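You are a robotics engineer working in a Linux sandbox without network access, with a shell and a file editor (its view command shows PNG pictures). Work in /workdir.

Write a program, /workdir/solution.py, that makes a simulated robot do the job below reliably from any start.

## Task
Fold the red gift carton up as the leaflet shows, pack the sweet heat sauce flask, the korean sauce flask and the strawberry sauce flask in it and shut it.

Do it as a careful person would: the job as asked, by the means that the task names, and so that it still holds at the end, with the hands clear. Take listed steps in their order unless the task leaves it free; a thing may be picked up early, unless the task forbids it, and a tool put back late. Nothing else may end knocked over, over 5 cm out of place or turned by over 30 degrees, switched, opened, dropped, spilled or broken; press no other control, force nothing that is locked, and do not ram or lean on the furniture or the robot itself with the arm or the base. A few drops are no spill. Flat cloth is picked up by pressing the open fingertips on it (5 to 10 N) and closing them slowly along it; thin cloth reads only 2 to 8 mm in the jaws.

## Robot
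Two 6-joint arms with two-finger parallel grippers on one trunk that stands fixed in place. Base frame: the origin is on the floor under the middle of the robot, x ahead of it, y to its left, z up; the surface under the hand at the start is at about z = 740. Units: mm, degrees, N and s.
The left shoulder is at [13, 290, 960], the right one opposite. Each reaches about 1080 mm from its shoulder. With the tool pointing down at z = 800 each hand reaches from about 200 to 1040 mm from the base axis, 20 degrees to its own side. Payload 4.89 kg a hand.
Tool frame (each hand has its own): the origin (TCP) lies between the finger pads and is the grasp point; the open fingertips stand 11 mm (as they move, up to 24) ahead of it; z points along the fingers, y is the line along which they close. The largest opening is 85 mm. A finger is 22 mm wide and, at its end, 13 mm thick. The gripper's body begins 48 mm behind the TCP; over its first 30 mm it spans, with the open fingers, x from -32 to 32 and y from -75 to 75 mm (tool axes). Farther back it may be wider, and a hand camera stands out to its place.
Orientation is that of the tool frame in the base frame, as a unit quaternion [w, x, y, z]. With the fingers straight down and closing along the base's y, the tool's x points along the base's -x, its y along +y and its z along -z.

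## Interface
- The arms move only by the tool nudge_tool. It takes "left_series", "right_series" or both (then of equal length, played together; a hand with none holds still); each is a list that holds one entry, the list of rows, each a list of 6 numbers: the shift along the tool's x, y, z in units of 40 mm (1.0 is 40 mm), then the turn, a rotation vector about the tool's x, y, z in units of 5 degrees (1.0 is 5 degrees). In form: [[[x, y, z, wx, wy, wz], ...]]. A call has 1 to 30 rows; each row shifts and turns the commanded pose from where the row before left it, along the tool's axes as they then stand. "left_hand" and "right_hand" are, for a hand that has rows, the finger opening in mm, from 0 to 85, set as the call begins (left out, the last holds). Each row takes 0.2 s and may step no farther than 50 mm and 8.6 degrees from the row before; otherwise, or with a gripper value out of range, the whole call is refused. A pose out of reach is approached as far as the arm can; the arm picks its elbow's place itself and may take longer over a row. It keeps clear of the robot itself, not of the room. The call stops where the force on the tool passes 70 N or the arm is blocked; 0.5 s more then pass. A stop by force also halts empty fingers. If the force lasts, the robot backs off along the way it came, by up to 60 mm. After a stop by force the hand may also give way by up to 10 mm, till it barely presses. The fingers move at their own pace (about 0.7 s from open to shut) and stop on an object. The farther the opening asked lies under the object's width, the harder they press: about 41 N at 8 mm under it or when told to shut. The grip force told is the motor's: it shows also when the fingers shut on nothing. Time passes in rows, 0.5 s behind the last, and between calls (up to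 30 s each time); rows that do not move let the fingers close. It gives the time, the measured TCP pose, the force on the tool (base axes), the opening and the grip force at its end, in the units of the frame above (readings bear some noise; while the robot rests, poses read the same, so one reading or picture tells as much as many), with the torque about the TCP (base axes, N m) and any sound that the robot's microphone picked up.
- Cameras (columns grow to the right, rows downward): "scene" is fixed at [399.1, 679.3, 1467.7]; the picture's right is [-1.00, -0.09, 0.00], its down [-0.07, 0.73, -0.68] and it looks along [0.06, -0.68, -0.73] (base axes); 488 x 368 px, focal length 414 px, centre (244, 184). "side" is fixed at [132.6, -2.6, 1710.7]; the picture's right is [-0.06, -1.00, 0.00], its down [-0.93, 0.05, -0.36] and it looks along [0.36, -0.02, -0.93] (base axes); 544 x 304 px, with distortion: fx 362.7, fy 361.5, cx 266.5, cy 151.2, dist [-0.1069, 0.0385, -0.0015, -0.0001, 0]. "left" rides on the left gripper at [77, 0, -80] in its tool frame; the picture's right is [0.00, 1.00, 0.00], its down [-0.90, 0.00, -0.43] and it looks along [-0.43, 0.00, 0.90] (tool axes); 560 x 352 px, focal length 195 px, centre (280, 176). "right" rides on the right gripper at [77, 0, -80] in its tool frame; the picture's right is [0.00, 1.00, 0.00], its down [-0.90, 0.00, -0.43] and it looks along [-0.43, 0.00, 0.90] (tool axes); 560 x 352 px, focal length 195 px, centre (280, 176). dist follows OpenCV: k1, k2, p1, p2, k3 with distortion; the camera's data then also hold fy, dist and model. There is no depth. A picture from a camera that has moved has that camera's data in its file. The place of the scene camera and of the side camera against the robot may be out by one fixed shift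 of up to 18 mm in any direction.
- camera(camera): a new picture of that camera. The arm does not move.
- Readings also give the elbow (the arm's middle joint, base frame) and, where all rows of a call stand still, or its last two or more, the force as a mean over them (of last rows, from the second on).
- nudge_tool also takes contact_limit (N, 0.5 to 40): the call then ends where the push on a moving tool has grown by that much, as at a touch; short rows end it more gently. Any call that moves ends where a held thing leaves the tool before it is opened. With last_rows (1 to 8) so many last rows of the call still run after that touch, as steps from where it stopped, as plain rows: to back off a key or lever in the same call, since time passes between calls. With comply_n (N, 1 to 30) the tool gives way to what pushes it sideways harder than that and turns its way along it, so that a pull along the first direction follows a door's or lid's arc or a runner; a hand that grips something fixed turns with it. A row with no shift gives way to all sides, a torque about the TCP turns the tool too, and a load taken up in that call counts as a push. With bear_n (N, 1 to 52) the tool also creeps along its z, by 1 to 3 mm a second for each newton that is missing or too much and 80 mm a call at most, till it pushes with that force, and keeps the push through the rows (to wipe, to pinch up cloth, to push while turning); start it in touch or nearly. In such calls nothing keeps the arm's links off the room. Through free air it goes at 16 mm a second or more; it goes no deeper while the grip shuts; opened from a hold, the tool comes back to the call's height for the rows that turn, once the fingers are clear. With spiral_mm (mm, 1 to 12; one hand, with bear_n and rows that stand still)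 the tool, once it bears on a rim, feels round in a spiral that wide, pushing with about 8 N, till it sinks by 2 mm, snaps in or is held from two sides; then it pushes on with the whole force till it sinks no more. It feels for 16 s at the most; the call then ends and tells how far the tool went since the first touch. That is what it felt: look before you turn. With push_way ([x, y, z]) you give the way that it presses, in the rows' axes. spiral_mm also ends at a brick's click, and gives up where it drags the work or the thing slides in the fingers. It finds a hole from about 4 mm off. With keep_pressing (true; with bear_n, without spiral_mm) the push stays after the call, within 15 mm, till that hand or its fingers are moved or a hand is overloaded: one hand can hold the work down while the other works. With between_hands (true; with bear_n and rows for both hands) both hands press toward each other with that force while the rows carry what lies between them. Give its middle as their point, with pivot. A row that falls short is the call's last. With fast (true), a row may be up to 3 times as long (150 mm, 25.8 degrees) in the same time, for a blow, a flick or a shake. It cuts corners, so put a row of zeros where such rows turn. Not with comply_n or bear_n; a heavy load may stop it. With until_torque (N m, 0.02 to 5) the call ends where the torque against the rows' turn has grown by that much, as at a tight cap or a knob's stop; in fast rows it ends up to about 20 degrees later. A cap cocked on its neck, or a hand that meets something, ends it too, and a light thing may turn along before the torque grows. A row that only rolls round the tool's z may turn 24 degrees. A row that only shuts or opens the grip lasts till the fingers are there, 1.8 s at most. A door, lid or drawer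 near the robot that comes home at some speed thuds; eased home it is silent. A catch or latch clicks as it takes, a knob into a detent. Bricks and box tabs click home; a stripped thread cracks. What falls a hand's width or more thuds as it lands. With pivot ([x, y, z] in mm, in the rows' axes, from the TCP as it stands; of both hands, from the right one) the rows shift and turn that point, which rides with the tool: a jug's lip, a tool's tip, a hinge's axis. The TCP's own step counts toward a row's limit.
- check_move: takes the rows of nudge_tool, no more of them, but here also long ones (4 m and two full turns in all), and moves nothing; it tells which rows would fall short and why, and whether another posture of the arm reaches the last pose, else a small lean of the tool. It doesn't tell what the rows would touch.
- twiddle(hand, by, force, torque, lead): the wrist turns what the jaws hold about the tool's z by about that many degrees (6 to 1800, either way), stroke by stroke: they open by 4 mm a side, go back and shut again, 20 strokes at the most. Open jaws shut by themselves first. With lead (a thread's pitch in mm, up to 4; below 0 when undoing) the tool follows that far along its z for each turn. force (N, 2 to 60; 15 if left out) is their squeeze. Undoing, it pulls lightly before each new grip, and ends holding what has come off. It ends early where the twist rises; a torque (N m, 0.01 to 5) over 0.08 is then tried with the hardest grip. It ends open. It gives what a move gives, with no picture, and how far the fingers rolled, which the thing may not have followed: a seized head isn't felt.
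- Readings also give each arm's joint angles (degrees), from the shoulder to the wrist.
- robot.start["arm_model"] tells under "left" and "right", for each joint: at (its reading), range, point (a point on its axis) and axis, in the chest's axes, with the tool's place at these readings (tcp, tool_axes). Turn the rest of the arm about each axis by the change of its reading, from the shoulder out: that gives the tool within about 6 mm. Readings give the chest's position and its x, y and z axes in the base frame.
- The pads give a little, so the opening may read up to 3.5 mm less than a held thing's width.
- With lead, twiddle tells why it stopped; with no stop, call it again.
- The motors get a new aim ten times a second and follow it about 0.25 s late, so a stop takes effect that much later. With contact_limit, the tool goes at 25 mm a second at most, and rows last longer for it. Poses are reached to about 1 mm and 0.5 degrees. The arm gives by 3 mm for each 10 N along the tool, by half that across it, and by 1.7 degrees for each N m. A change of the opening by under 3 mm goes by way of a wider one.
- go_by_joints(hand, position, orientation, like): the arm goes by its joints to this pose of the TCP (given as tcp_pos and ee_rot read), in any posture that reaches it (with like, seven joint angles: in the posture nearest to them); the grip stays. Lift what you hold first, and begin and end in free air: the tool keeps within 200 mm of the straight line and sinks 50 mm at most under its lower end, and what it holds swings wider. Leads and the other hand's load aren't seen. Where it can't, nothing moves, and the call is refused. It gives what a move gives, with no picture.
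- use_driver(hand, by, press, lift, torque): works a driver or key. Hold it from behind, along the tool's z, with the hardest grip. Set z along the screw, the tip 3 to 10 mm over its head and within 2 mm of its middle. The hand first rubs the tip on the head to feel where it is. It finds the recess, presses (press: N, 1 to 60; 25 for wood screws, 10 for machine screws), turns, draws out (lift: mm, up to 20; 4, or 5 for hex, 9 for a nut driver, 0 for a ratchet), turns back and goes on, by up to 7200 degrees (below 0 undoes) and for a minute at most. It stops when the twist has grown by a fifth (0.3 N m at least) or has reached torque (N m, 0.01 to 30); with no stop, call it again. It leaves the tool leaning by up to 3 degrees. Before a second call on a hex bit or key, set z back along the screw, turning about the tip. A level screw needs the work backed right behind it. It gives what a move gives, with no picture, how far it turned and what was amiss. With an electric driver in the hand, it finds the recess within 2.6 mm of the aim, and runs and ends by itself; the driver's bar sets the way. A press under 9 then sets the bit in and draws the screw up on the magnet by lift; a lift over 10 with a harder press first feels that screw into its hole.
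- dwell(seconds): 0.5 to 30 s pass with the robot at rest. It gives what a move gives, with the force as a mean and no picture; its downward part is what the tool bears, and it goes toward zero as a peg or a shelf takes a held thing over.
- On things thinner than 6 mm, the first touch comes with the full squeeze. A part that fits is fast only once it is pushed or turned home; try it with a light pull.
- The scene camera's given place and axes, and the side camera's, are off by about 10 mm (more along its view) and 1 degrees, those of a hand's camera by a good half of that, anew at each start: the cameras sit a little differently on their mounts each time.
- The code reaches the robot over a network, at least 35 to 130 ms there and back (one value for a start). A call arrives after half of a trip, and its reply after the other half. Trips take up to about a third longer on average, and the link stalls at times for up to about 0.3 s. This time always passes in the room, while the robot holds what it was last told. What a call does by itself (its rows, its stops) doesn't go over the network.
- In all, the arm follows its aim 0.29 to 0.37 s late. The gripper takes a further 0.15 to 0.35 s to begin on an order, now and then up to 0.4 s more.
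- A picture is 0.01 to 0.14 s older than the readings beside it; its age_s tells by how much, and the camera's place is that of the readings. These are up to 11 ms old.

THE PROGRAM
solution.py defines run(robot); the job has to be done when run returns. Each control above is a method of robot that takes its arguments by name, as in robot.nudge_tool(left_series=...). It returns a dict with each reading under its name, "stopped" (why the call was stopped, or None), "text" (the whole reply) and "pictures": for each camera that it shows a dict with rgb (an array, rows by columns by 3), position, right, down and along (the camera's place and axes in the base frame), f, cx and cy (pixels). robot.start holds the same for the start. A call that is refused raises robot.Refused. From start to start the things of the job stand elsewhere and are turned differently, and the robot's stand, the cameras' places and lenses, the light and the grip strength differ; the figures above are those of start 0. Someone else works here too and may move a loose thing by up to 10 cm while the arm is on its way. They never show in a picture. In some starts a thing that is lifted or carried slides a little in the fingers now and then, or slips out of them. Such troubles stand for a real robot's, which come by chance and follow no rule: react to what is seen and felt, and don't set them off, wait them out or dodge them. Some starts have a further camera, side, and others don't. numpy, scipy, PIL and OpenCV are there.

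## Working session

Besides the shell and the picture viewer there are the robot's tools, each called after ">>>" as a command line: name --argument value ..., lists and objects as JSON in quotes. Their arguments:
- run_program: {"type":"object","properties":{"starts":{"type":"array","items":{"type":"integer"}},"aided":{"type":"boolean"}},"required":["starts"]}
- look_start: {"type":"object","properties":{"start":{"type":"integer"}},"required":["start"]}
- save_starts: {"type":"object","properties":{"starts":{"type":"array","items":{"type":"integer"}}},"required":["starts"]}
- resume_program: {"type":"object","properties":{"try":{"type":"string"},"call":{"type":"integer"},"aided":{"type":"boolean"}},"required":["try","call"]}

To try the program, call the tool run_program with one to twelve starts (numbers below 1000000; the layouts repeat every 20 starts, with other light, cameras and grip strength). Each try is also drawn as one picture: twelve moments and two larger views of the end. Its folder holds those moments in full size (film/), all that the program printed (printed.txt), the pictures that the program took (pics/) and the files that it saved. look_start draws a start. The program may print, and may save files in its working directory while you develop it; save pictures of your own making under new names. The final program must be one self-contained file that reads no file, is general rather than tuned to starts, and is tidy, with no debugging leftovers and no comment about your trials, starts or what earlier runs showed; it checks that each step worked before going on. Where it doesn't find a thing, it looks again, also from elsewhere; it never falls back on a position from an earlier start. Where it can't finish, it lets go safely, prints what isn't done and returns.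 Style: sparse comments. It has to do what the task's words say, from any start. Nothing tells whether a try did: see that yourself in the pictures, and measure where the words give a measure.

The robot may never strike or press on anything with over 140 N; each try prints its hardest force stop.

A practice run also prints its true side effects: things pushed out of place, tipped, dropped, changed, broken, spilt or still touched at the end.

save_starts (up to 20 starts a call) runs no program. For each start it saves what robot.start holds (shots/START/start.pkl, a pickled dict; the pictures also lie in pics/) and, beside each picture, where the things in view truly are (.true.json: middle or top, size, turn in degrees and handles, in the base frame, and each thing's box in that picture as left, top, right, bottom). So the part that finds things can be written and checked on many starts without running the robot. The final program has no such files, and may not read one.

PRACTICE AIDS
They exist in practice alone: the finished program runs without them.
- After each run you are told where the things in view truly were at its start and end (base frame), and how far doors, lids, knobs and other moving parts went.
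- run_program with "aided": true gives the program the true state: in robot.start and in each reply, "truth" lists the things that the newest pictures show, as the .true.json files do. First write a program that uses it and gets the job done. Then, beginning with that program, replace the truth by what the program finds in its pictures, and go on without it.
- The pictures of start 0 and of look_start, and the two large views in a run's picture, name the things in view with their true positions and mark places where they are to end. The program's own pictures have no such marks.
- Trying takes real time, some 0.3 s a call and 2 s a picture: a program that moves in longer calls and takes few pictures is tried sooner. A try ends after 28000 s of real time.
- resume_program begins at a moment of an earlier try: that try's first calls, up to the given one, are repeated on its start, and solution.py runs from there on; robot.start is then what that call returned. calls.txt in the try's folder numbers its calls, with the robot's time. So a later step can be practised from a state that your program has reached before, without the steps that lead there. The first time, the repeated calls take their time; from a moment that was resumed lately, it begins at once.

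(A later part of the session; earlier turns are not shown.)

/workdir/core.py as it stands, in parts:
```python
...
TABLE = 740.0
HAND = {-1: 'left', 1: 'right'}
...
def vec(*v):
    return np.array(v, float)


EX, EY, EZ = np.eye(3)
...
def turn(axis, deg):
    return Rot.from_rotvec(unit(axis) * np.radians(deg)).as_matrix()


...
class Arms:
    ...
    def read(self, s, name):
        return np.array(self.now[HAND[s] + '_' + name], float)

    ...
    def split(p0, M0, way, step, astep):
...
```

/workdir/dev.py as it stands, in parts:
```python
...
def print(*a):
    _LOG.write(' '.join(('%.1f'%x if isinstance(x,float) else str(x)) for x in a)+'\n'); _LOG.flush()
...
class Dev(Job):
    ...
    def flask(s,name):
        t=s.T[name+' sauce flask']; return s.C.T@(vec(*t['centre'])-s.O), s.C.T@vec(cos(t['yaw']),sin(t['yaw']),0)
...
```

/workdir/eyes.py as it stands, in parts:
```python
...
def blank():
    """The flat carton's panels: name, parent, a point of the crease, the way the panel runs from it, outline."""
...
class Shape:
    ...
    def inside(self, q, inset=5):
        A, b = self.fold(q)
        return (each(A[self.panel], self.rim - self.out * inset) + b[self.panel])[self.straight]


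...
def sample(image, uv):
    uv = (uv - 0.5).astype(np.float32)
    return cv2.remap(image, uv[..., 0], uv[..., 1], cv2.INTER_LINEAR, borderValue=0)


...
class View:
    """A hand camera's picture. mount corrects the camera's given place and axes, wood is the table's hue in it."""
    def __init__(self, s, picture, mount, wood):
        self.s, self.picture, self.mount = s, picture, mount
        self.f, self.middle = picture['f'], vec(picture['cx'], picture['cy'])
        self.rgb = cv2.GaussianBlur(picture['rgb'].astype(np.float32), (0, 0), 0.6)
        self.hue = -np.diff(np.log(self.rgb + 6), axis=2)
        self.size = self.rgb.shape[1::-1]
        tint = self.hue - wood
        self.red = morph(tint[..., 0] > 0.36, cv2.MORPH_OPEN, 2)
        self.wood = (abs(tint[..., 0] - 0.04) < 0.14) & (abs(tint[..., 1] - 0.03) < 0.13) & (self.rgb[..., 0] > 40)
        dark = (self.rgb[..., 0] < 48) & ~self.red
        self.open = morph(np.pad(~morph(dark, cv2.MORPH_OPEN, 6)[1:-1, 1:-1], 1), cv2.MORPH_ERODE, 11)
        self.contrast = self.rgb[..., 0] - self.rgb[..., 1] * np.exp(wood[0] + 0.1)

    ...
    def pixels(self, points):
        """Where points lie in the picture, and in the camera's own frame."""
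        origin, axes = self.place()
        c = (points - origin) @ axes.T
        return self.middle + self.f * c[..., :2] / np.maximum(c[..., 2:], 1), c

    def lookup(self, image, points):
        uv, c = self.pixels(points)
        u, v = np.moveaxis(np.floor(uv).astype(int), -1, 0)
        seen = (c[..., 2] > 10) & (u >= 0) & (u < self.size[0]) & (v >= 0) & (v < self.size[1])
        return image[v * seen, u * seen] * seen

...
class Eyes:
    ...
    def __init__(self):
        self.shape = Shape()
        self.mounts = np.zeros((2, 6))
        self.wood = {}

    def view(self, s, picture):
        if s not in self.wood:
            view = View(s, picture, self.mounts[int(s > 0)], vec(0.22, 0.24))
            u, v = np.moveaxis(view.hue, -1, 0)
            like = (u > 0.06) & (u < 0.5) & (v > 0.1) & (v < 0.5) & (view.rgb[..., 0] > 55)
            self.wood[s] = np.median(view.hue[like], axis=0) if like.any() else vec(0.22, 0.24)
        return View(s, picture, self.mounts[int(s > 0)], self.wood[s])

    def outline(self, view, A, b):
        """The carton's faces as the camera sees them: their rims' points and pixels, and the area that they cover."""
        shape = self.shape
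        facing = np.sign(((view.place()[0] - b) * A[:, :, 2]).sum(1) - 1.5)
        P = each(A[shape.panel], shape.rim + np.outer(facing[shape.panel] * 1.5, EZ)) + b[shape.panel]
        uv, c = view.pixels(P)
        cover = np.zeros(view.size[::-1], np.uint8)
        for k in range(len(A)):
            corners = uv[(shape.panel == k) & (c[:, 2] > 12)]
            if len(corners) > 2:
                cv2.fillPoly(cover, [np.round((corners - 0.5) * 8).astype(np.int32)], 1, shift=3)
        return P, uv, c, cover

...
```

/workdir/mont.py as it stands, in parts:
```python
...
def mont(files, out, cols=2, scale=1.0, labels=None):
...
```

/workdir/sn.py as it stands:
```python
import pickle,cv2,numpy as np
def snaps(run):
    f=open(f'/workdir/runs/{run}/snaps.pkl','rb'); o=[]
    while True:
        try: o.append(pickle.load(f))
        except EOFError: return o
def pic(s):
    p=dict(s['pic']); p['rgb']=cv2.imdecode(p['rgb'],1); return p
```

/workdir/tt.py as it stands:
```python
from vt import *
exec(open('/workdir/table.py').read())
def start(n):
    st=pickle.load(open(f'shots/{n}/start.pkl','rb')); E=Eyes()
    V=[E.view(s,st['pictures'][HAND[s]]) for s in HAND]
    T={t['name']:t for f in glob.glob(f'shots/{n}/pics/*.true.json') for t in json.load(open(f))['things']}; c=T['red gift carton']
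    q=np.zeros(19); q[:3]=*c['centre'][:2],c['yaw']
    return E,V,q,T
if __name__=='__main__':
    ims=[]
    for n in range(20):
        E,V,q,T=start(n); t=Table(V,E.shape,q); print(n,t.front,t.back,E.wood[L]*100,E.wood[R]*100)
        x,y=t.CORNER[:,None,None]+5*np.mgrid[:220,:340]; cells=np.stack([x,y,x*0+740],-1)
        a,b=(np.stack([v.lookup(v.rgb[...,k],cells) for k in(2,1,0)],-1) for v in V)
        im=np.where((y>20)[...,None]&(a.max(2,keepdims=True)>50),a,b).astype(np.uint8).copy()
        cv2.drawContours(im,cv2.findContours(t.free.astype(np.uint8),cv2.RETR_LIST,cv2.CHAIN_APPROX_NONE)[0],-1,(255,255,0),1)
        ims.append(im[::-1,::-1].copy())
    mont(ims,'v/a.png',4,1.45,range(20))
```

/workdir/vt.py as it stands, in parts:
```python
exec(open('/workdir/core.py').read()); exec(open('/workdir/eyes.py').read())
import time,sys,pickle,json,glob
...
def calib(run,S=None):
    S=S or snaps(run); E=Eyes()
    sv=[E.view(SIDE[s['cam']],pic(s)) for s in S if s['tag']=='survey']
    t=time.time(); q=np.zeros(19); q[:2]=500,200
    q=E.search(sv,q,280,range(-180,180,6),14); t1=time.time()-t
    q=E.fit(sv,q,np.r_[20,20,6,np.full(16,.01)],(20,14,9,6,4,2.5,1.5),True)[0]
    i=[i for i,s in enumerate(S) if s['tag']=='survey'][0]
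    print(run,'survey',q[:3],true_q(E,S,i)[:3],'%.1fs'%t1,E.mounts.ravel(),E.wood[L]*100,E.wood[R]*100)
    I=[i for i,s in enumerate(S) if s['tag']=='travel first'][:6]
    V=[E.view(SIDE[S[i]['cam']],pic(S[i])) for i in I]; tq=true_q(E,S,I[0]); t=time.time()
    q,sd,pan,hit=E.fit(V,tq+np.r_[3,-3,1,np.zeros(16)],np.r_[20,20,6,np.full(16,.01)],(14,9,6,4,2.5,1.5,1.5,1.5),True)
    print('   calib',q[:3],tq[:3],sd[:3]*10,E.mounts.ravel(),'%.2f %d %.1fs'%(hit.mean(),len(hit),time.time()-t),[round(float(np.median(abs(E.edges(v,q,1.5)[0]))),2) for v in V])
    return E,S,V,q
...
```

View /workdir/v/a.png

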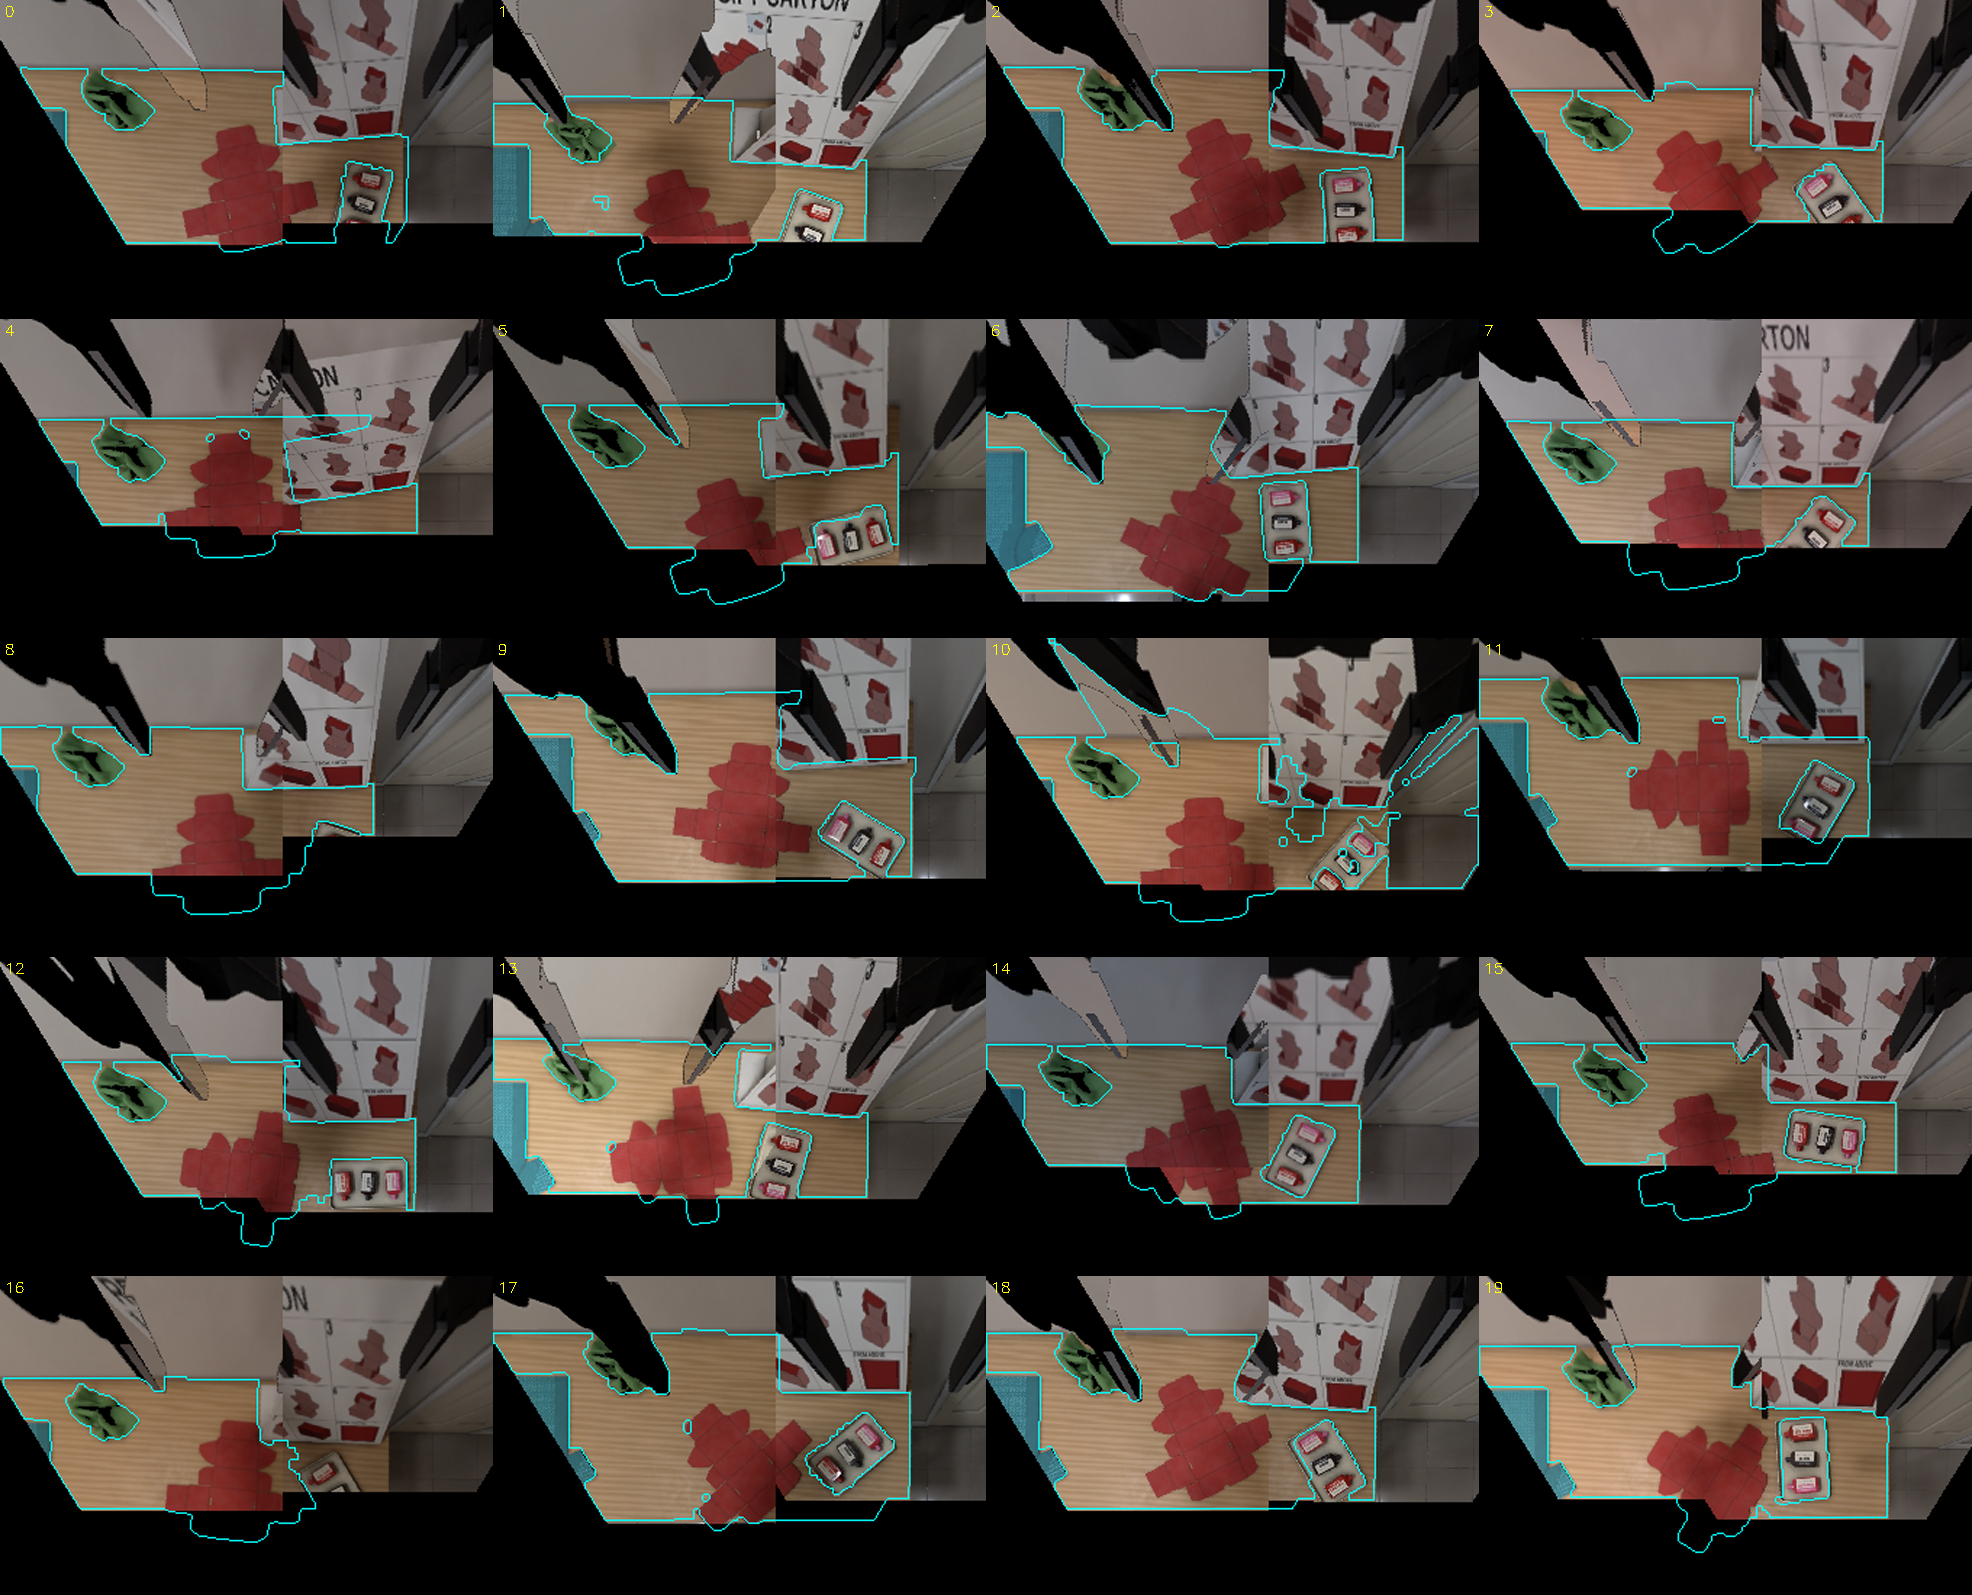

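```bash
cd /workdir; cat > t3.py <<'E'
from vt import *
E,S,V,q=calib('044_start27'); ims=[]
for i in (137,133,141,3):
    s=S[i]; v=E.view(R,pic(s)); T={t['name']:t for z in S[:i+1] for t in z['truth'] or []}
    for k in('sweet heat','korean','strawberry'):
        t=T[k+' sauce flask']; x,y=np.meshgrid(np.arange(-70,70,.25),np.arange(45,-45,-.25))
        P=vec(*t['centre'][:2],757)+np.stack([x,y,x*0],-1)@turn(EZ,t['yaw']).T
        im=np.clip(sample(v.picture['rgb'],v.pixels(P)[0])[...,::-1]*1.3,0,255).astype(np.uint8).copy()
        for a in range(-60,61,10):
            for b in range(-40,41,10): cv2.circle(im,((a+70)*4,(45-b)*4),1+(a==0 or b==0),(0,255,0),-1)
        ims.append(im)
        for nm,p in dict(tail=(-45,0),shoulder=(24,0),cap=(42,0),label=(-30,-14),tray=(40,-24)).items():
            Q=vec(*t['centre'][:2],757)+turn(EZ,t['yaw'])@vec(*p,0); uv=v.pixels(Q[None])[0][None]
            if i in(137,3): print(i,k,nm,sample(v.rgb,uv)[0,0].round(),((sample(v.hue,uv)[0,0]-E.wood[R])*100).round())
mont(ims,'v/a.png',3,1)
E
python3 t3.py
```

```text
044_start27 survey [405.7 249.  -80.8] [403. 247. -81.] 7.6s [ 1.8 -3.7  5.3  0.5  0.6  0.4 -2.5  1.4  1.8 -0.  -0.4 -0.1] [18.  19.1] [16.2 17.8]
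   calib [414.5 242.  -77.3] [415. 241. -77.] [1.4 1.6 0.6] [ 1.2 -4.9  4.2  0.7  0.4  0.9 -5.8 -3.1  2.7  0.2 -0.1  0.4] 0.99 1390 0.5s [0.25, 0.29, 0.3, 0.3, 0.26, 0.23]
137 sweet heat tail [93. 19. 16.] [125.  -7.]
137 sweet heat shoulder [106.  60.  61.] [ 38. -20.]
137 sweet heat cap [131.  38.  37.] [ 97. -16.]
137 sweet heat label [172. 175. 178.] [-18. -20.]
137 sweet heat tray [145. 141. 139.] [-14. -16.]
137 korean tail [40. 32. 36.] [  3. -26.]
137 korean shoulder [58. 53. 58.] [ -9. -26.]
137 korean cap [74. 75. 79.] [-17. -23.]
137 korean label [196. 200. 206.] [-18. -20.]
137 korean tray [104. 104. 103.] [-15. -17.]
137 strawberry tail [195. 149. 162.] [ 10. -26.]
137 strawberry shoulder [157.  97. 112.] [ 30. -32.]
137 strawberry cap [139.  76. 114.] [ 42. -57.]
137 strawberry label [189. 161. 177.] [ -0. -27.]
137 strawberry tray [138. 137. 139.] [-15. -19.]
3 sweet heat tail [90. 37. 35.] [ 64. -13.]
3 sweet heat shoulder [95. 34. 34.] [ 76. -16.]
3 sweet heat cap [122.  45.  48.] [ 76. -23.]
3 sweet heat label [155. 157. 161.] [-17. -20.]
3 sweet heat tray [133. 133. 128.] [-16. -14.]
3 korean tail [29. 23. 23.] [  3. -18.]
3 korean shoulder [37. 30. 33.] [  1. -24.]
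3 korean cap [39. 41. 51.] [-20. -36.]
3 korean label [164. 165. 169.] [-17. -20.]
3 korean tray [136. 133. 129.] [-14. -15.]
3 strawberry tail [136.  38.  58.] [102. -57.]
3 strawberry shoulder [134.  39.  60.] [ 96. -55.]
3 strawberry cap [158.  88. 131.] [ 39. -55.]
3 strawberry label [174. 175. 180.] [-17. -20.]
3 strawberry tray [126. 123. 118.] [-14. -14.]
```

View /workdir/v/a.png

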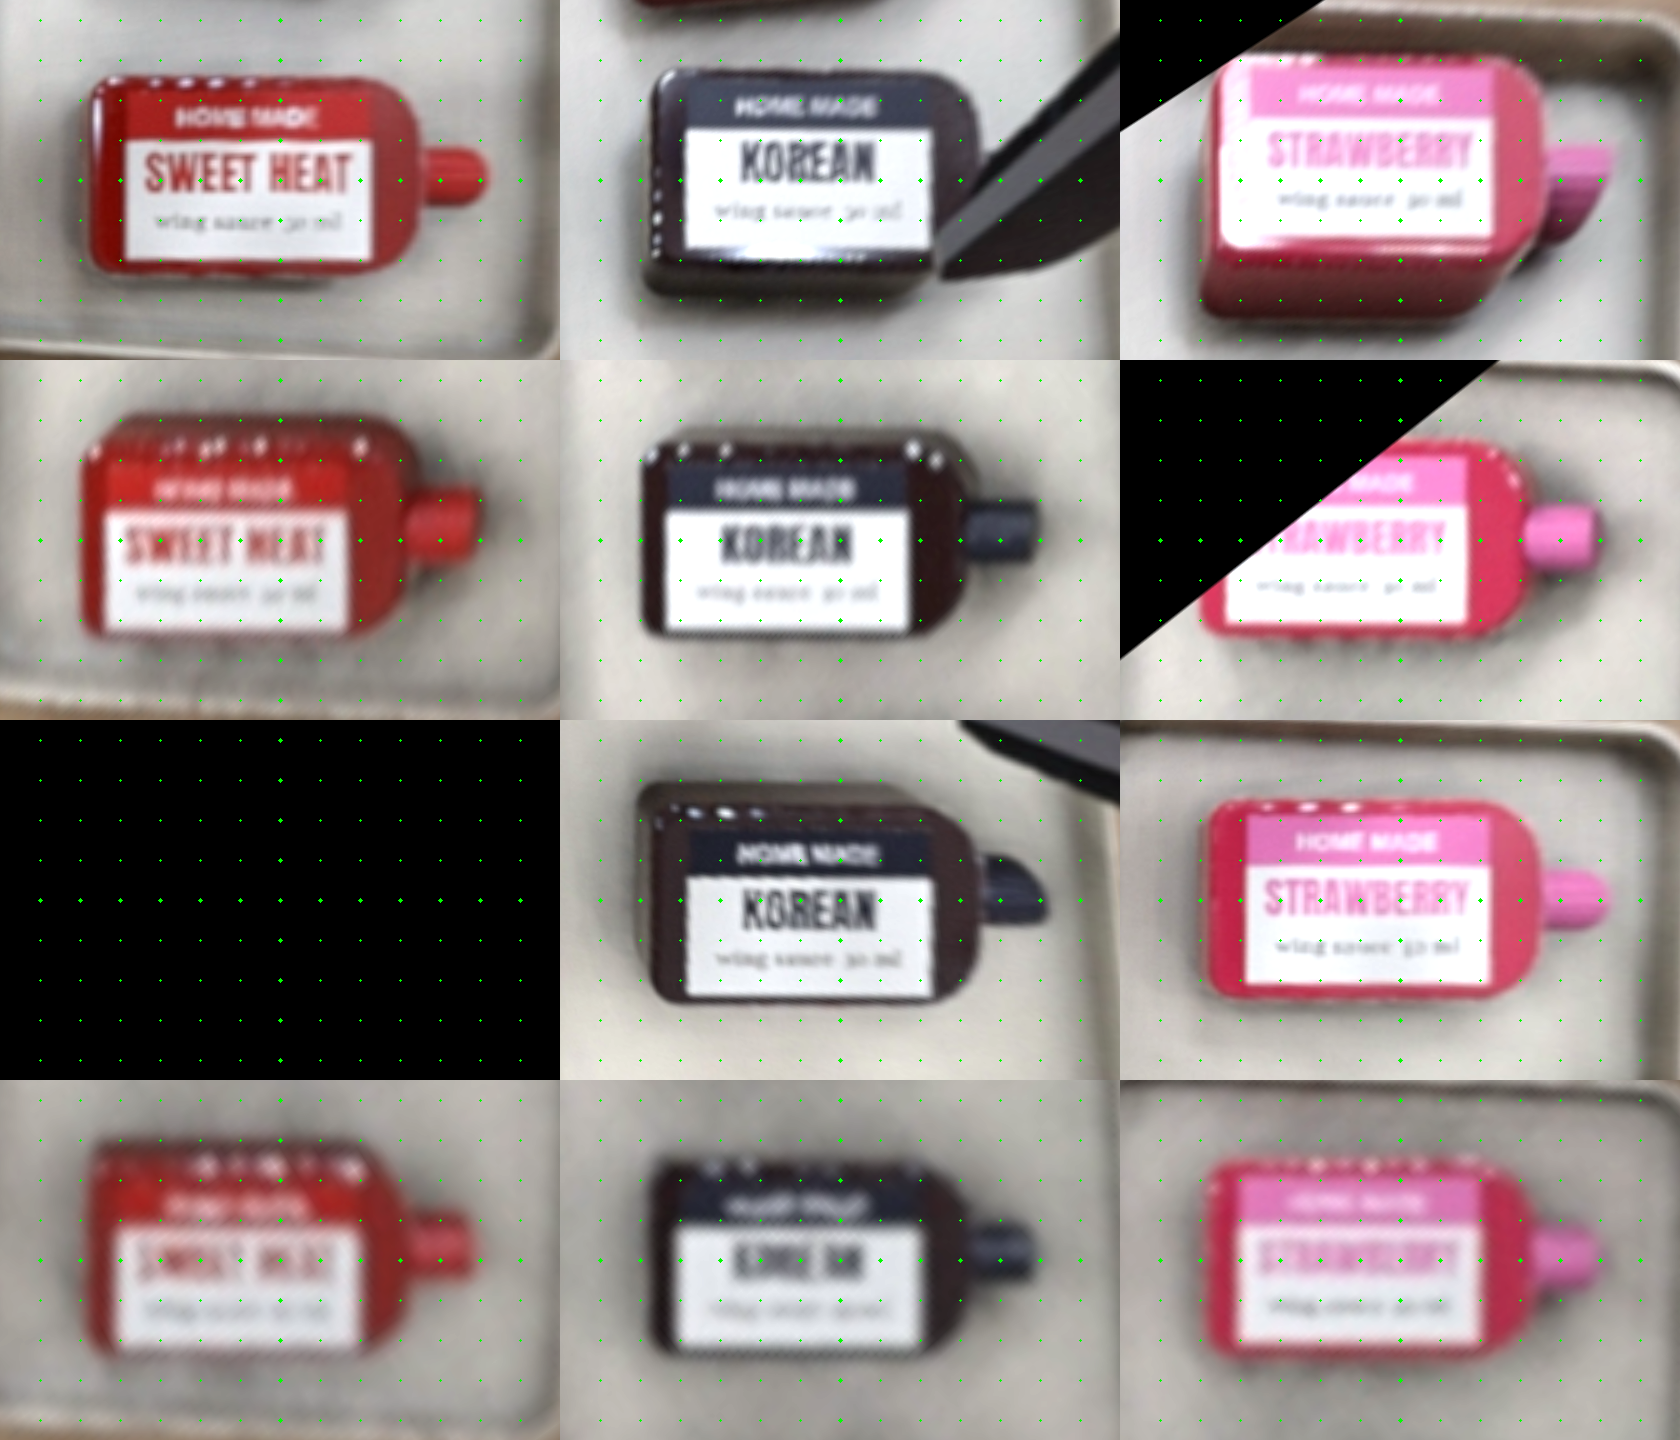

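```bash
cd /workdir; cat > flask.py <<'E'


FLASKS = 'sweet heat', 'korean', 'strawberry'


def find_flask(view, name, middle, far, top=21):
    """The middle, the yaw of the cap's end and the match of the named flask within far of middle, or None."""
    def grid(length, width, pitch):
        return np.meshgrid(*(pitch * np.arange(-(d // pitch), d // pitch + 1) for d in (length, width)))

    def match(middle, far, yaws, pitch, labelled):
        x, y = grid(54, 30, pitch)
        body = (x > -49) & (np.hypot(np.maximum(x - 14, 0), np.maximum(abs(y) - 7, 0)) < 18) | (abs(x - 39) < 10) & (abs(y) < 7)
        label = (abs(x + 11) < 30) & (abs(y + 6.5) < 14.5) & labelled
        look = cv2.GaussianBlur((0.9 * label - 1.0 * (body & ~label)).astype(np.float32), (0, 0), 1.5 / pitch)
        paint = (body & ~label).astype(np.float32)
        x, y = grid(54 + far, 30 + far, pitch)
        best = middle, 0, -1
        for yaw in yaws:
            places = vec(*middle[:2], TABLE + top) + np.stack([x, y, 0 * x], -1) @ turn(EZ, yaw).T
            uv, c = view.pixels(places)
            uv[c[..., 2] < 10] = -9
            score = cv2.matchTemplate(np.sqrt(sample(view.rgb[..., 1], uv)), look, cv2.TM_CCOEFF_NORMED)
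            u, v = (cv2.matchTemplate(sample(view.tint[..., k] + grey, uv), paint / paint.sum(), cv2.TM_CCORR)
                    for k, grey in enumerate((0.17, 0.2)))
            score *= np.where(u < 0.25, 1, np.where(v < -0.15 * u, 2, 0)) == FLASKS.index(name)
            i, j = np.unravel_index(score.argmax(), score.shape)
            if score[i, j] > best[2]:
                best = places[i + len(look) // 2, j + len(look.T) // 2], yaw, score[i, j]
        return best

    for labelled, least in ((True, 0.6), (False, 0.75)):
        place, yaw, score = match(middle, far, range(0, 360, 10), 3, labelled)
        place, yaw, score = match(place, 6, yaw + np.arange(-9, 10, 1.5), 1, labelled)
        if score > least:
            return place, yaw, score
    return None
E
python3 - <<'E'
s=open('/workdir/eyes.py').read()
s=s.replace("""        self.hue = -np.diff(np.log(self.rgb + 6), axis=2)
        self.size = self.rgb.shape[1::-1]
        tint = self.hue - wood
""","""        self.size = self.rgb.shape[1::-1]
        self.tint = tint = -np.diff(np.log(self.rgb + 6), axis=2) - np.float32(wood)
""")
a=s.index("        self.wood = {}"); b=s.index("    def outline(")
s=s[:a]+'''        self.wood = {s: vec(0.2, 0.24) for s in HAND}

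    def view(self, s, picture):
        return View(s, picture, self.mounts[int(s > 0)], self.wood[s])

    def learn_wood(self, views, q):
        """Takes the table's hue in each camera from round the flat blank."""
        around = self.shape.inside(q, -25)
        for s in HAND:
            tints = [view.tint[tuple(view.pixels(around)[0][view.lookup(view.open & ~view.red, around)].astype(int).T[::-1])]
                     for view in views if view.s == s]
            if sum(map(len, tints)) > 20:
                self.wood[s] = self.wood[s] + np.median(np.concatenate(tints), axis=0)
        return [self.view(view.s, view.picture) for view in views]

'''+s[b:]
open('/workdir/eyes.py','w').write(s)
s=open('/workdir/vt.py').read()
s=s.replace("    i=[i for i,s in enumerate(S) if s['tag']=='survey'][0]\n","    E.learn_wood(sv,q); i=[i for i,s in enumerate(S) if s['tag']=='survey'][0]\n")
open('/workdir/vt.py','w').write(s)
s=open('/workdir/tt.py').read()
s=s.replace("    return E,V,q,T","    V=E.learn_wood(V,q)\n    return E,V,q,T")
open('/workdir/tt.py','w').write(s)
E
cat > t4.py <<'E'
from tt import *
exec(open('/workdir/flask.py').read())
def rep(v,T,mid,far,top=21):
    o=''
    for k in FLASKS:
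        r=find_flask(v,k,mid,far,top); t=T.get(k+' sauce flask')
        o+='  | '+('none' if r is None else '%.2f '%r[2]+('%3d %3d %3d'%(*(r[0][:2]-t['centre'][:2]),(r[1]-t['yaw']+180)%360-180) if t else '?'))+('' if t and v.lookup(v.open|True,vec(*t['centre'])[None])[0] else ' (out)')
    return o
for n in list(range(20))+[20,40,60,80,100]:
    E,V,q,T=start(n); t=time.time(); print(n,rep(V[1],T,vec(520,-150),280),'%.1fs'%(time.time()-t),E.wood[R]*100)
E,S,V,q=calib('044_start27')
for i in (3,9,13,133,137,139,141,194,138,142,146):
    T={t['name']:t for z in S[:i+1] for t in z['truth'] or []}
    box=i in(138,142,146)
    print(i,rep(E.view(R,pic(S[i])),T,vec(525,235) if box else vec(480,-120),60 if box else 200,21 if i<140 or not box else 37))
E
python3 t4.py
```

```text
0   | 0.84   6   4  -2  | none  | none (out) 2.5s [21.6 24. ]
1   | 0.84   5   5  -1  | none  | none (out) 2.6s [17.5 23.8]
2   | 0.67   0  -2   0  | none  | 0.77  -2  -2   0 2.0s [23.7 26.3]
3   | 0.75 310  19  58 (out)  | none  | 0.74   5  -1  -1 2.5s [24.  25.6]
4   | 0.80 458 -18  78 (out)  | none (out)  | none (out) 3.1s [7.4 3.4]
5   | 0.80   3  -4  -1  | none  | 0.60  -6 -20 -177 2.0s [21.9 28.9]
6   | 0.83  -1   2  -1  | none  | 0.79  -2   1  -1 2.0s [17.9 20.5]
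7   | 0.84  -1  -1  -1  | none  | none (out) 2.7s [25.2 21.9]
8   | 0.82 205 107 -176 (out)  | none (out)  | none (out) 3.1s [20.7 26.6]
9   | 0.82  -8  -4  -2  | none  | none 2.6s [17.8 24.9]
10   | 0.60  58 279 -145  | none  | 0.80  -5   5   0 2.1s [22.9 30.9]
11   | 0.80  -7  -3   0  | none  | none 2.6s [14.9 20.9]
12   | 0.65  -2   6   3  | none  | 0.77  -2   7   0 2.0s [18.9 23.2]
13   | 0.84   0  -5   0  | none  | 0.61  12 -28 -175 2.0s [20.  25.5]
14   | 0.79   7  -4   0  | none  | 0.79   1  -3   0 2.0s [20.6 21.8]
15   | 0.76   3  -4   0  | none  | 0.78   3  -2  -1 2.0s [21.9 25.8]
16   | 0.81  -5   5  -1  | none (out)  | none (out) 2.5s [23.6 28.6]
17   | none  | none  | 0.71   0   3   1 2.4s [17.6 24.8]
18   | 0.82  -3   3  -1  | none  | 0.72   0   2  -1 2.0s [19.8 25.3]
19   | 0.69  -1  -1   3  | none  | 0.70  -9  -1   0 2.0s [21.9 28. ]
20   | 0.73  -8   7   1  | none (out)  | none (out) 2.5s [23.3 27.5]
40   | 0.83   0   1   1  | none  | 0.73  -1   2  -1 1.9s [23.6 28.1]
60   | 0.83 -12  -1   0  | none  | none 2.5s [15.4 20.6]
80   | 0.84   3   0   0  | none  | none (out) 2.5s [21.1 23.9]
100   | 0.86   7  -4   1  | none  | 0.79  11  -5  -1 2.0s [20.4 26.9]
044_start27 survey [405.  249.7 -80.8] [403. 247. -81.] 3.5s [ 2.3 -4.3  4.9  0.5  0.7  0.4 -1.8  1.   1.6 -0.  -0.3 -0.1] [18.6 19.9] [16.6 18.1]
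   calib [414.5 242.  -77.3] [415. 241. -77.] [1.4 1.6 0.6] [ 1.2 -4.9  4.2  0.7  0.4  0.9 -5.8 -3.1  2.7  0.2 -0.1  0.4] 0.99 1390 0.2s [0.25, 0.3, 0.3, 0.3, 0.26, 0.23]
3   | 0.81  -2   2   0  | 0.86  -1   1   0  | 0.81   0   0  -1
9   | none  | none  | none
13   | none (out)  | none (out)  | none
133   | 0.76  -1   2  -1  | none  | none
137   | 0.78   0   1   0  | none  | 0.60   1 -23 -167
139   | none (out)  | 0.76   0   0  -1  | 0.74   0 -23 -176
141   | none (out)  | none  | 0.77   0   0   0
194   | none  | none  | none
138   | 0.73  14 -20 -180  | none (out)  | none (out)
142   | 0.65  11 -22 176  | none (out)  | 0.65  13 -21 -180
146   | 0.68  13 -22 -180  | none (out)  | 0.68  14 -20 -177
```

```bash
cd /workdir; cat > flask.py <<'E'


FLASKS = 'sweet heat', 'korean', 'strawberry'


def find_flask(view, name, middle, far, top=21):
    """The middle, the yaw of the cap's end and the match of the named flask within far of middle, or None."""
    white = np.sqrt(np.maximum(view.rgb[..., 1] - np.maximum(view.rgb[..., 0] - view.rgb[..., 1], 0), 25))
    layers = np.dstack([white, view.tint + np.float32((0.17, 0.2)), np.ones_like(white)])

    def grid(length, width, pitch):
        return np.meshgrid(*(pitch * np.arange(-(d // pitch), d // pitch + 1) for d in (length, width)))

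    def match(middle, far, yaw, pitch):
        x, y = grid(53, 28, pitch)
        body = (x > -49) & (np.hypot(np.maximum(x - 14, 0), np.maximum(abs(y) - 7, 0)) < 18) | (abs(x - 39) < 10) & (abs(y) < 7)
        label, text = (abs(x + 11) < 30) & (abs(y + 6.5) < 14.5), (abs(x + 11) < 22) & (abs(y + 0.5) < 5)
        paint = np.float32(body & ~label)
        look = cv2.GaussianBlur(np.float32(label - 0.6 * text - 0.7 * paint), (0, 0), 1.5 / pitch)
        x, y = grid(53 + far, 28 + far, pitch)
        places = vec(*middle[:2], TABLE + top) + np.stack([x, y, 0 * x], -1) @ turn(EZ, yaw).T
        uv, c = view.pixels(places)
        uv[c[..., 2] < 10] = -9
        white, *others = cv2.split(sample(layers, uv))
        u, v, seen = (cv2.matchTemplate(layer, paint / paint.sum(), cv2.TM_CCORR) for layer in others)
        kind = np.where(u < 0.25, 1, np.where(v < -0.15 * u, 2, 0))
        score = cv2.matchTemplate(white, look, cv2.TM_CCOEFF_NORMED) * (seen > 0.9) * (kind == FLASKS.index(name))
        i, j = np.unravel_index(score.argmax(), score.shape)
        return places[i + len(look) // 2, j + len(look.T) // 2], yaw, score[i, j]

    rough = sorted((match(middle, far, yaw, 2.5) for yaw in range(0, 360, 10)), key=lambda m: -m[2])[:5]
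    best = max((match(place, 6, yaw + d, 1) for place, yaw, _ in rough for d in np.arange(-6, 7, 1.5)), key=lambda m: m[2])
    return best if best[2] > 0.3 else None
E
python3 t4.py
```

```text
0   | 0.86   5   4   0  | 0.84   5   4   0  | 0.37 314 131 -162 (out) 4.5s [21.6 24. ]
1   | 0.82   5   5  -1  | 0.63   6   6   4  | none (out) 4.3s [17.5 23.8]
2   | 0.74   0  -2   0  | 0.83  -2  -3   0  | 0.83  -3  -2   0 4.1s [23.7 26.3]
3   | 0.62 272  49 -123 (out)  | 0.86   4   0   0  | 0.84   5  -1  -1 4.0s [24.  25.6]
4   | 0.61 280 -161   0 (out)  | 0.55 536 155  59 (out)  | none (out) 4.1s [7.4 3.4]
5   | 0.84   2  -3  -1  | 0.78   3  -3  -1  | 0.58 322 -27   2 4.0s [21.9 28.9]
6   | 0.83  -1   2  -1  | 0.84  -1   1  -2  | 0.83  -2   0  -1 3.9s [17.9 20.5]
7   | 0.88  -1  -2   0  | 0.62 120 -48 -160  | 0.48 458  40 -168 (out) 3.9s [25.2 21.9]
8   | 0.63 190  40 123 (out)  | 0.57 424 162  -4 (out)  | 0.49 488 -106 -57 (out) 4.1s [20.7 26.6]
9   | 0.83  -8  -3   0  | 0.81  -8  -5  -2  | 0.69 -11  -3  -1 4.0s [17.8 24.9]
10   | 0.63 257 -19 -56  | 0.84  -4   4   0  | 0.83  -5   6   0 4.0s [22.9 30.9]
11   | 0.85  -7  -3   0  | 0.58  -9 -27 177  | 0.71  -5  -1  -3 3.9s [14.9 20.9]
12   | 0.75  -2   9   2  | 0.79  -3   8  -1  | 0.85  -3   8  -1 4.0s [18.9 23.2]
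13   | 0.80   0  -5  -1  | 0.83   2  -5  -1  | 0.72   4  -6  -1 4.6s [20.  25.5]
14   | 0.79   6  -3   0  | 0.83   3  -3   0  | 0.82   0  -3  -1 4.0s [20.6 21.8]
15   | 0.77   3  -3   0  | 0.83   3  -3   0  | 0.81   3  -1  -1 4.0s [21.9 25.8]
16   | 0.85  -6   5   0  | 0.60 186 142 -38 (out)  | none (out) 4.1s [23.6 28.6]
17   | 0.63 122 197 -100  | 0.77  -1   6   0  | 0.83   0   4   0 4.1s [17.6 24.8]
18   | 0.84  -3   4   0  | 0.85  -1   3   0  | 0.84   0   3  -1 4.0s [19.8 25.3]
19   | 0.77   0  -1   1  | 0.81  -6  -1   0  | 0.82  -8   0   0 4.0s [21.9 28. ]
20   | 0.77  -8   7   0  | 0.58 120   7 -158 (out)  | 0.52 435 224 160 (out) 4.2s [23.3 27.5]
40   | 0.86   1   0   1  | 0.89   0   2   0  | 0.87  -2   2  -1 4.1s [23.6 28.1]
60   | 0.86 -12  -1   1  | 0.84 -13   0   0  | none 4.2s [15.4 20.6]
80   | 0.84   2   0   0  | 0.82   4  -1   0  | 0.40  53  22  96 (out) 4.2s [21.1 23.9]
100   | 0.85   8  -5   1  | 0.89   9  -4   0  | 0.86  10  -5   0 4.2s [20.4 26.9]
044_start27 survey [405.  249.7 -80.8] [403. 247. -81.] 3.6s [ 2.3 -4.3  4.9  0.5  0.7  0.4 -1.8  1.   1.6 -0.  -0.3 -0.1] [18.6 19.9] [16.6 18.1]
   calib [414.5 242.  -77.3] [415. 241. -77.] [1.4 1.6 0.6] [ 1.2 -4.9  4.2  0.7  0.4  0.9 -5.8 -3.1  2.7  0.2 -0.1  0.4] 0.99 1390 0.2s [0.25, 0.3, 0.3, 0.3, 0.26, 0.23]
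3   | 0.84  -2   1   2  | 0.87  -1   1   0  | 0.89   0   0   0
9   | 0.58 -114 273 -111  | 0.62 161 243  47  | 0.56 245  17 172
13   | 0.62   1 313  50 (out)  | 0.59  29  80 -75 (out)  | 0.69   0   1  -1
133   | 0.82  -1   1   0  | 0.83  -1   1   0  | 0.53 356 -39 -11
137   | 0.80   0   1   0  | 0.71  -5 -23 -180  | 0.64  -1   0  -1
139   | 0.57 100 -439 -174 (out)  | 0.80   0   0   0  | 0.78   0   0   0
141   | 0.52  93 -397  84 (out)  | 0.80   0   1   1  | 0.83   0   0   0
194   | 0.57 114 -318 144  | 0.81   0   1   0  | 0.49 121 -311 151
138   | 0.79  13 -19 -180  | none (out)  | none (out)
142   | 0.78  11 -22 175  | none (out)  | 0.80  12 -21 -180
146   | 0.77  12 -23 177  | none (out)  | 0.82   0   0   0
```

```bash
cd /workdir; python3 - <<'E'
s=open('flask.py').read()
s=s.replace("""        i, j = np.unravel""","""        score *= cv2.matchTemplate(white, np.float32(label * (y0 + 6.5) * (abs(y0 + 6.5) < 11)), cv2.TM_CCORR) < 0
        i, j = np.unravel""") if 0 else s
s=s.replace("""        label, text = (abs(x + 11) < 30) & (abs(y + 6.5) < 14.5), (abs(x + 11) < 22) & (abs(y + 0.5) < 5)
        paint = np.float32(body & ~label)
        look = cv2.GaussianBlur(np.float32(label - 0.6 * text - 0.7 * paint), (0, 0), 1.5 / pitch)
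""","""        label = (abs(x + 11) < 30) & (abs(y + 6.5) < 14.5)
        text, plain = (np.float32((abs(x + 11) < 20) & (abs(y - v) < 4)) for v in (-0.5, -12.5))
        paint = np.float32(body & ~label)
        look = cv2.GaussianBlur(label - 0.6 * text - 0.7 * paint, (0, 0), 1.5 / pitch)
""")
s=s.replace("""        i, j = np.unravel""","""        score *= cv2.matchTemplate(white, plain / plain.sum() - text / text.sum(), cv2.TM_CCORR) > 0.3
        i, j = np.unravel""")
s=s.replace("best[2] > 0.3","best[2] > 0.55")
open('flask.py','w').write(s)
E
python3 t4.py | cut -c1-110
```

```text
0   | 0.85   5   4   1  | 0.84   5   4   0  | none (out) 9.1s [21.6 24. ]
1   | 0.81   5   5  -1  | 0.63   6   5   3  | none (out) 8.9s [17.5 23.8]
2   | 0.73   0  -2   0  | 0.83  -2  -3   0  | 0.82  -3  -2   0 9.2s [23.7 26.3]
3   | 0.63 271  49 -124 (out)  | 0.85   4   0   0  | 0.83   5  -1  -1 8.6s [24.  25.6]
4   | 0.62 280 -160   0 (out)  | none (out)  | none (out) 9.7s [7.4 3.4]
5   | 0.83   2  -3  -1  | 0.78   3  -3  -1  | none 8.7s [21.9 28.9]
6   | 0.82  -1   2  -1  | 0.84  -1   1  -2  | 0.82  -2   0  -1 8.2s [17.9 20.5]
7   | 0.87  -1  -2   0  | 0.62 127 -19 -92  | none (out) 7.9s [25.2 21.9]
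8   | 0.63 190  39 126 (out)  | 0.59 271 -126 107 (out)  | none (out) 8.5s [20.7 26.6]
9   | 0.82  -8  -3   0  | 0.81  -8  -5  -2  | 0.68 -11  -3  -1 8.6s [17.8 24.9]
10   | 0.63 257 -19 -57  | 0.84  -4   4   0  | 0.82  -5   6   0 7.7s [22.9 30.9]
11   | 0.84  -7  -3   0  | 0.61 216 -165 128  | 0.71  -5  -1  -3 8.5s [14.9 20.9]
12   | 0.73  -2   9   2  | 0.79  -3   8  -1  | 0.84  -3   8  -1 8.8s [18.9 23.2]
13   | 0.79   0  -5  -1  | 0.83   2  -5  -1  | 0.71   4  -6  -1 8.6s [20.  25.5]
14   | 0.78   6  -3   0  | 0.82   3  -3   0  | 0.82   0  -3  -1 8.9s [20.6 21.8]
15   | 0.75   3  -3   0  | 0.82   3  -3   0  | 0.80   3  -2   0 8.2s [21.9 25.8]
16   | 0.83  -6   5   0  | 0.58 184 141 -41 (out)  | none (out) 9.0s [23.6 28.6]
17   | 0.61 274 -95 -30  | 0.77  -1   6   0  | 0.83   0   4   0 8.7s [17.6 24.8]
18   | 0.83  -3   4   0  | 0.85  -1   3   0  | 0.83   0   3  -1 7.7s [19.8 25.3]
19   | 0.76   0  -1   1  | 0.80  -6  -1   0  | 0.81  -8   0   0 5.0s [21.9 28. ]
20   | 0.76  -8   7   0  | 0.56 271 -114 115 (out)  | none (out) 4.7s [23.3 27.5]
40   | 0.85   2   1   0  | 0.89   0   2   0  | 0.86  -2   2  -1 4.8s [23.6 28.1]
60   | 0.85 -12  -1   1  | 0.84 -13   0   0  | none 4.9s [15.4 20.6]
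80   | 0.83   2   0   0  | 0.82   4  -1   0  | none (out) 4.8s [21.1 23.9]
100   | 0.83   8  -5   1  | 0.89   9  -4   0  | 0.86  10  -5   0 4.8s [20.4 26.9]
044_start27 survey [405.  249.7 -80.8] [403. 247. -81.] 3.7s [ 2.3 -4.3  4.9  0.5  0.7  0.4 -1.8  1.   1.6 -0.
   calib [414.5 242.  -77.3] [415. 241. -77.] [1.4 1.6 0.6] [ 1.2 -4.9  4.2  0.7  0.4  0.9 -5.8 -3.1  2.7  0.2
3   | 0.83  -2   1   2  | 0.87  -1   1   0  | 0.89   0   0   0
9   | 0.56 -111 274 -110  | 0.62 161 243  47  | none
13   | 0.61   0 313  50 (out)  | 0.59  29  80 -75 (out)  | 0.69   0   1  -1
133   | 0.82   0   1   0  | 0.83  -1   1   0  | none
137   | 0.79   0   1   0  | 0.68   0   0  -1  | 0.64  -1   0  -1
139   | 0.57 100 -439 -174 (out)  | 0.80   0   0   0  | 0.78   0   0   0
141   | none (out)  | 0.79   0   1   1  | 0.82   0   0   0
194   | 0.57 109 -398  65  | 0.81   0   1   0  | none
138   | 0.75   0   1  -1  | none (out)  | none (out)
142   | 0.69  12 -24 163  | none (out)  | 0.74   0   1  -1
146   | 0.71  17 -20 -173  | none (out)  | 0.82   0   0   0
```

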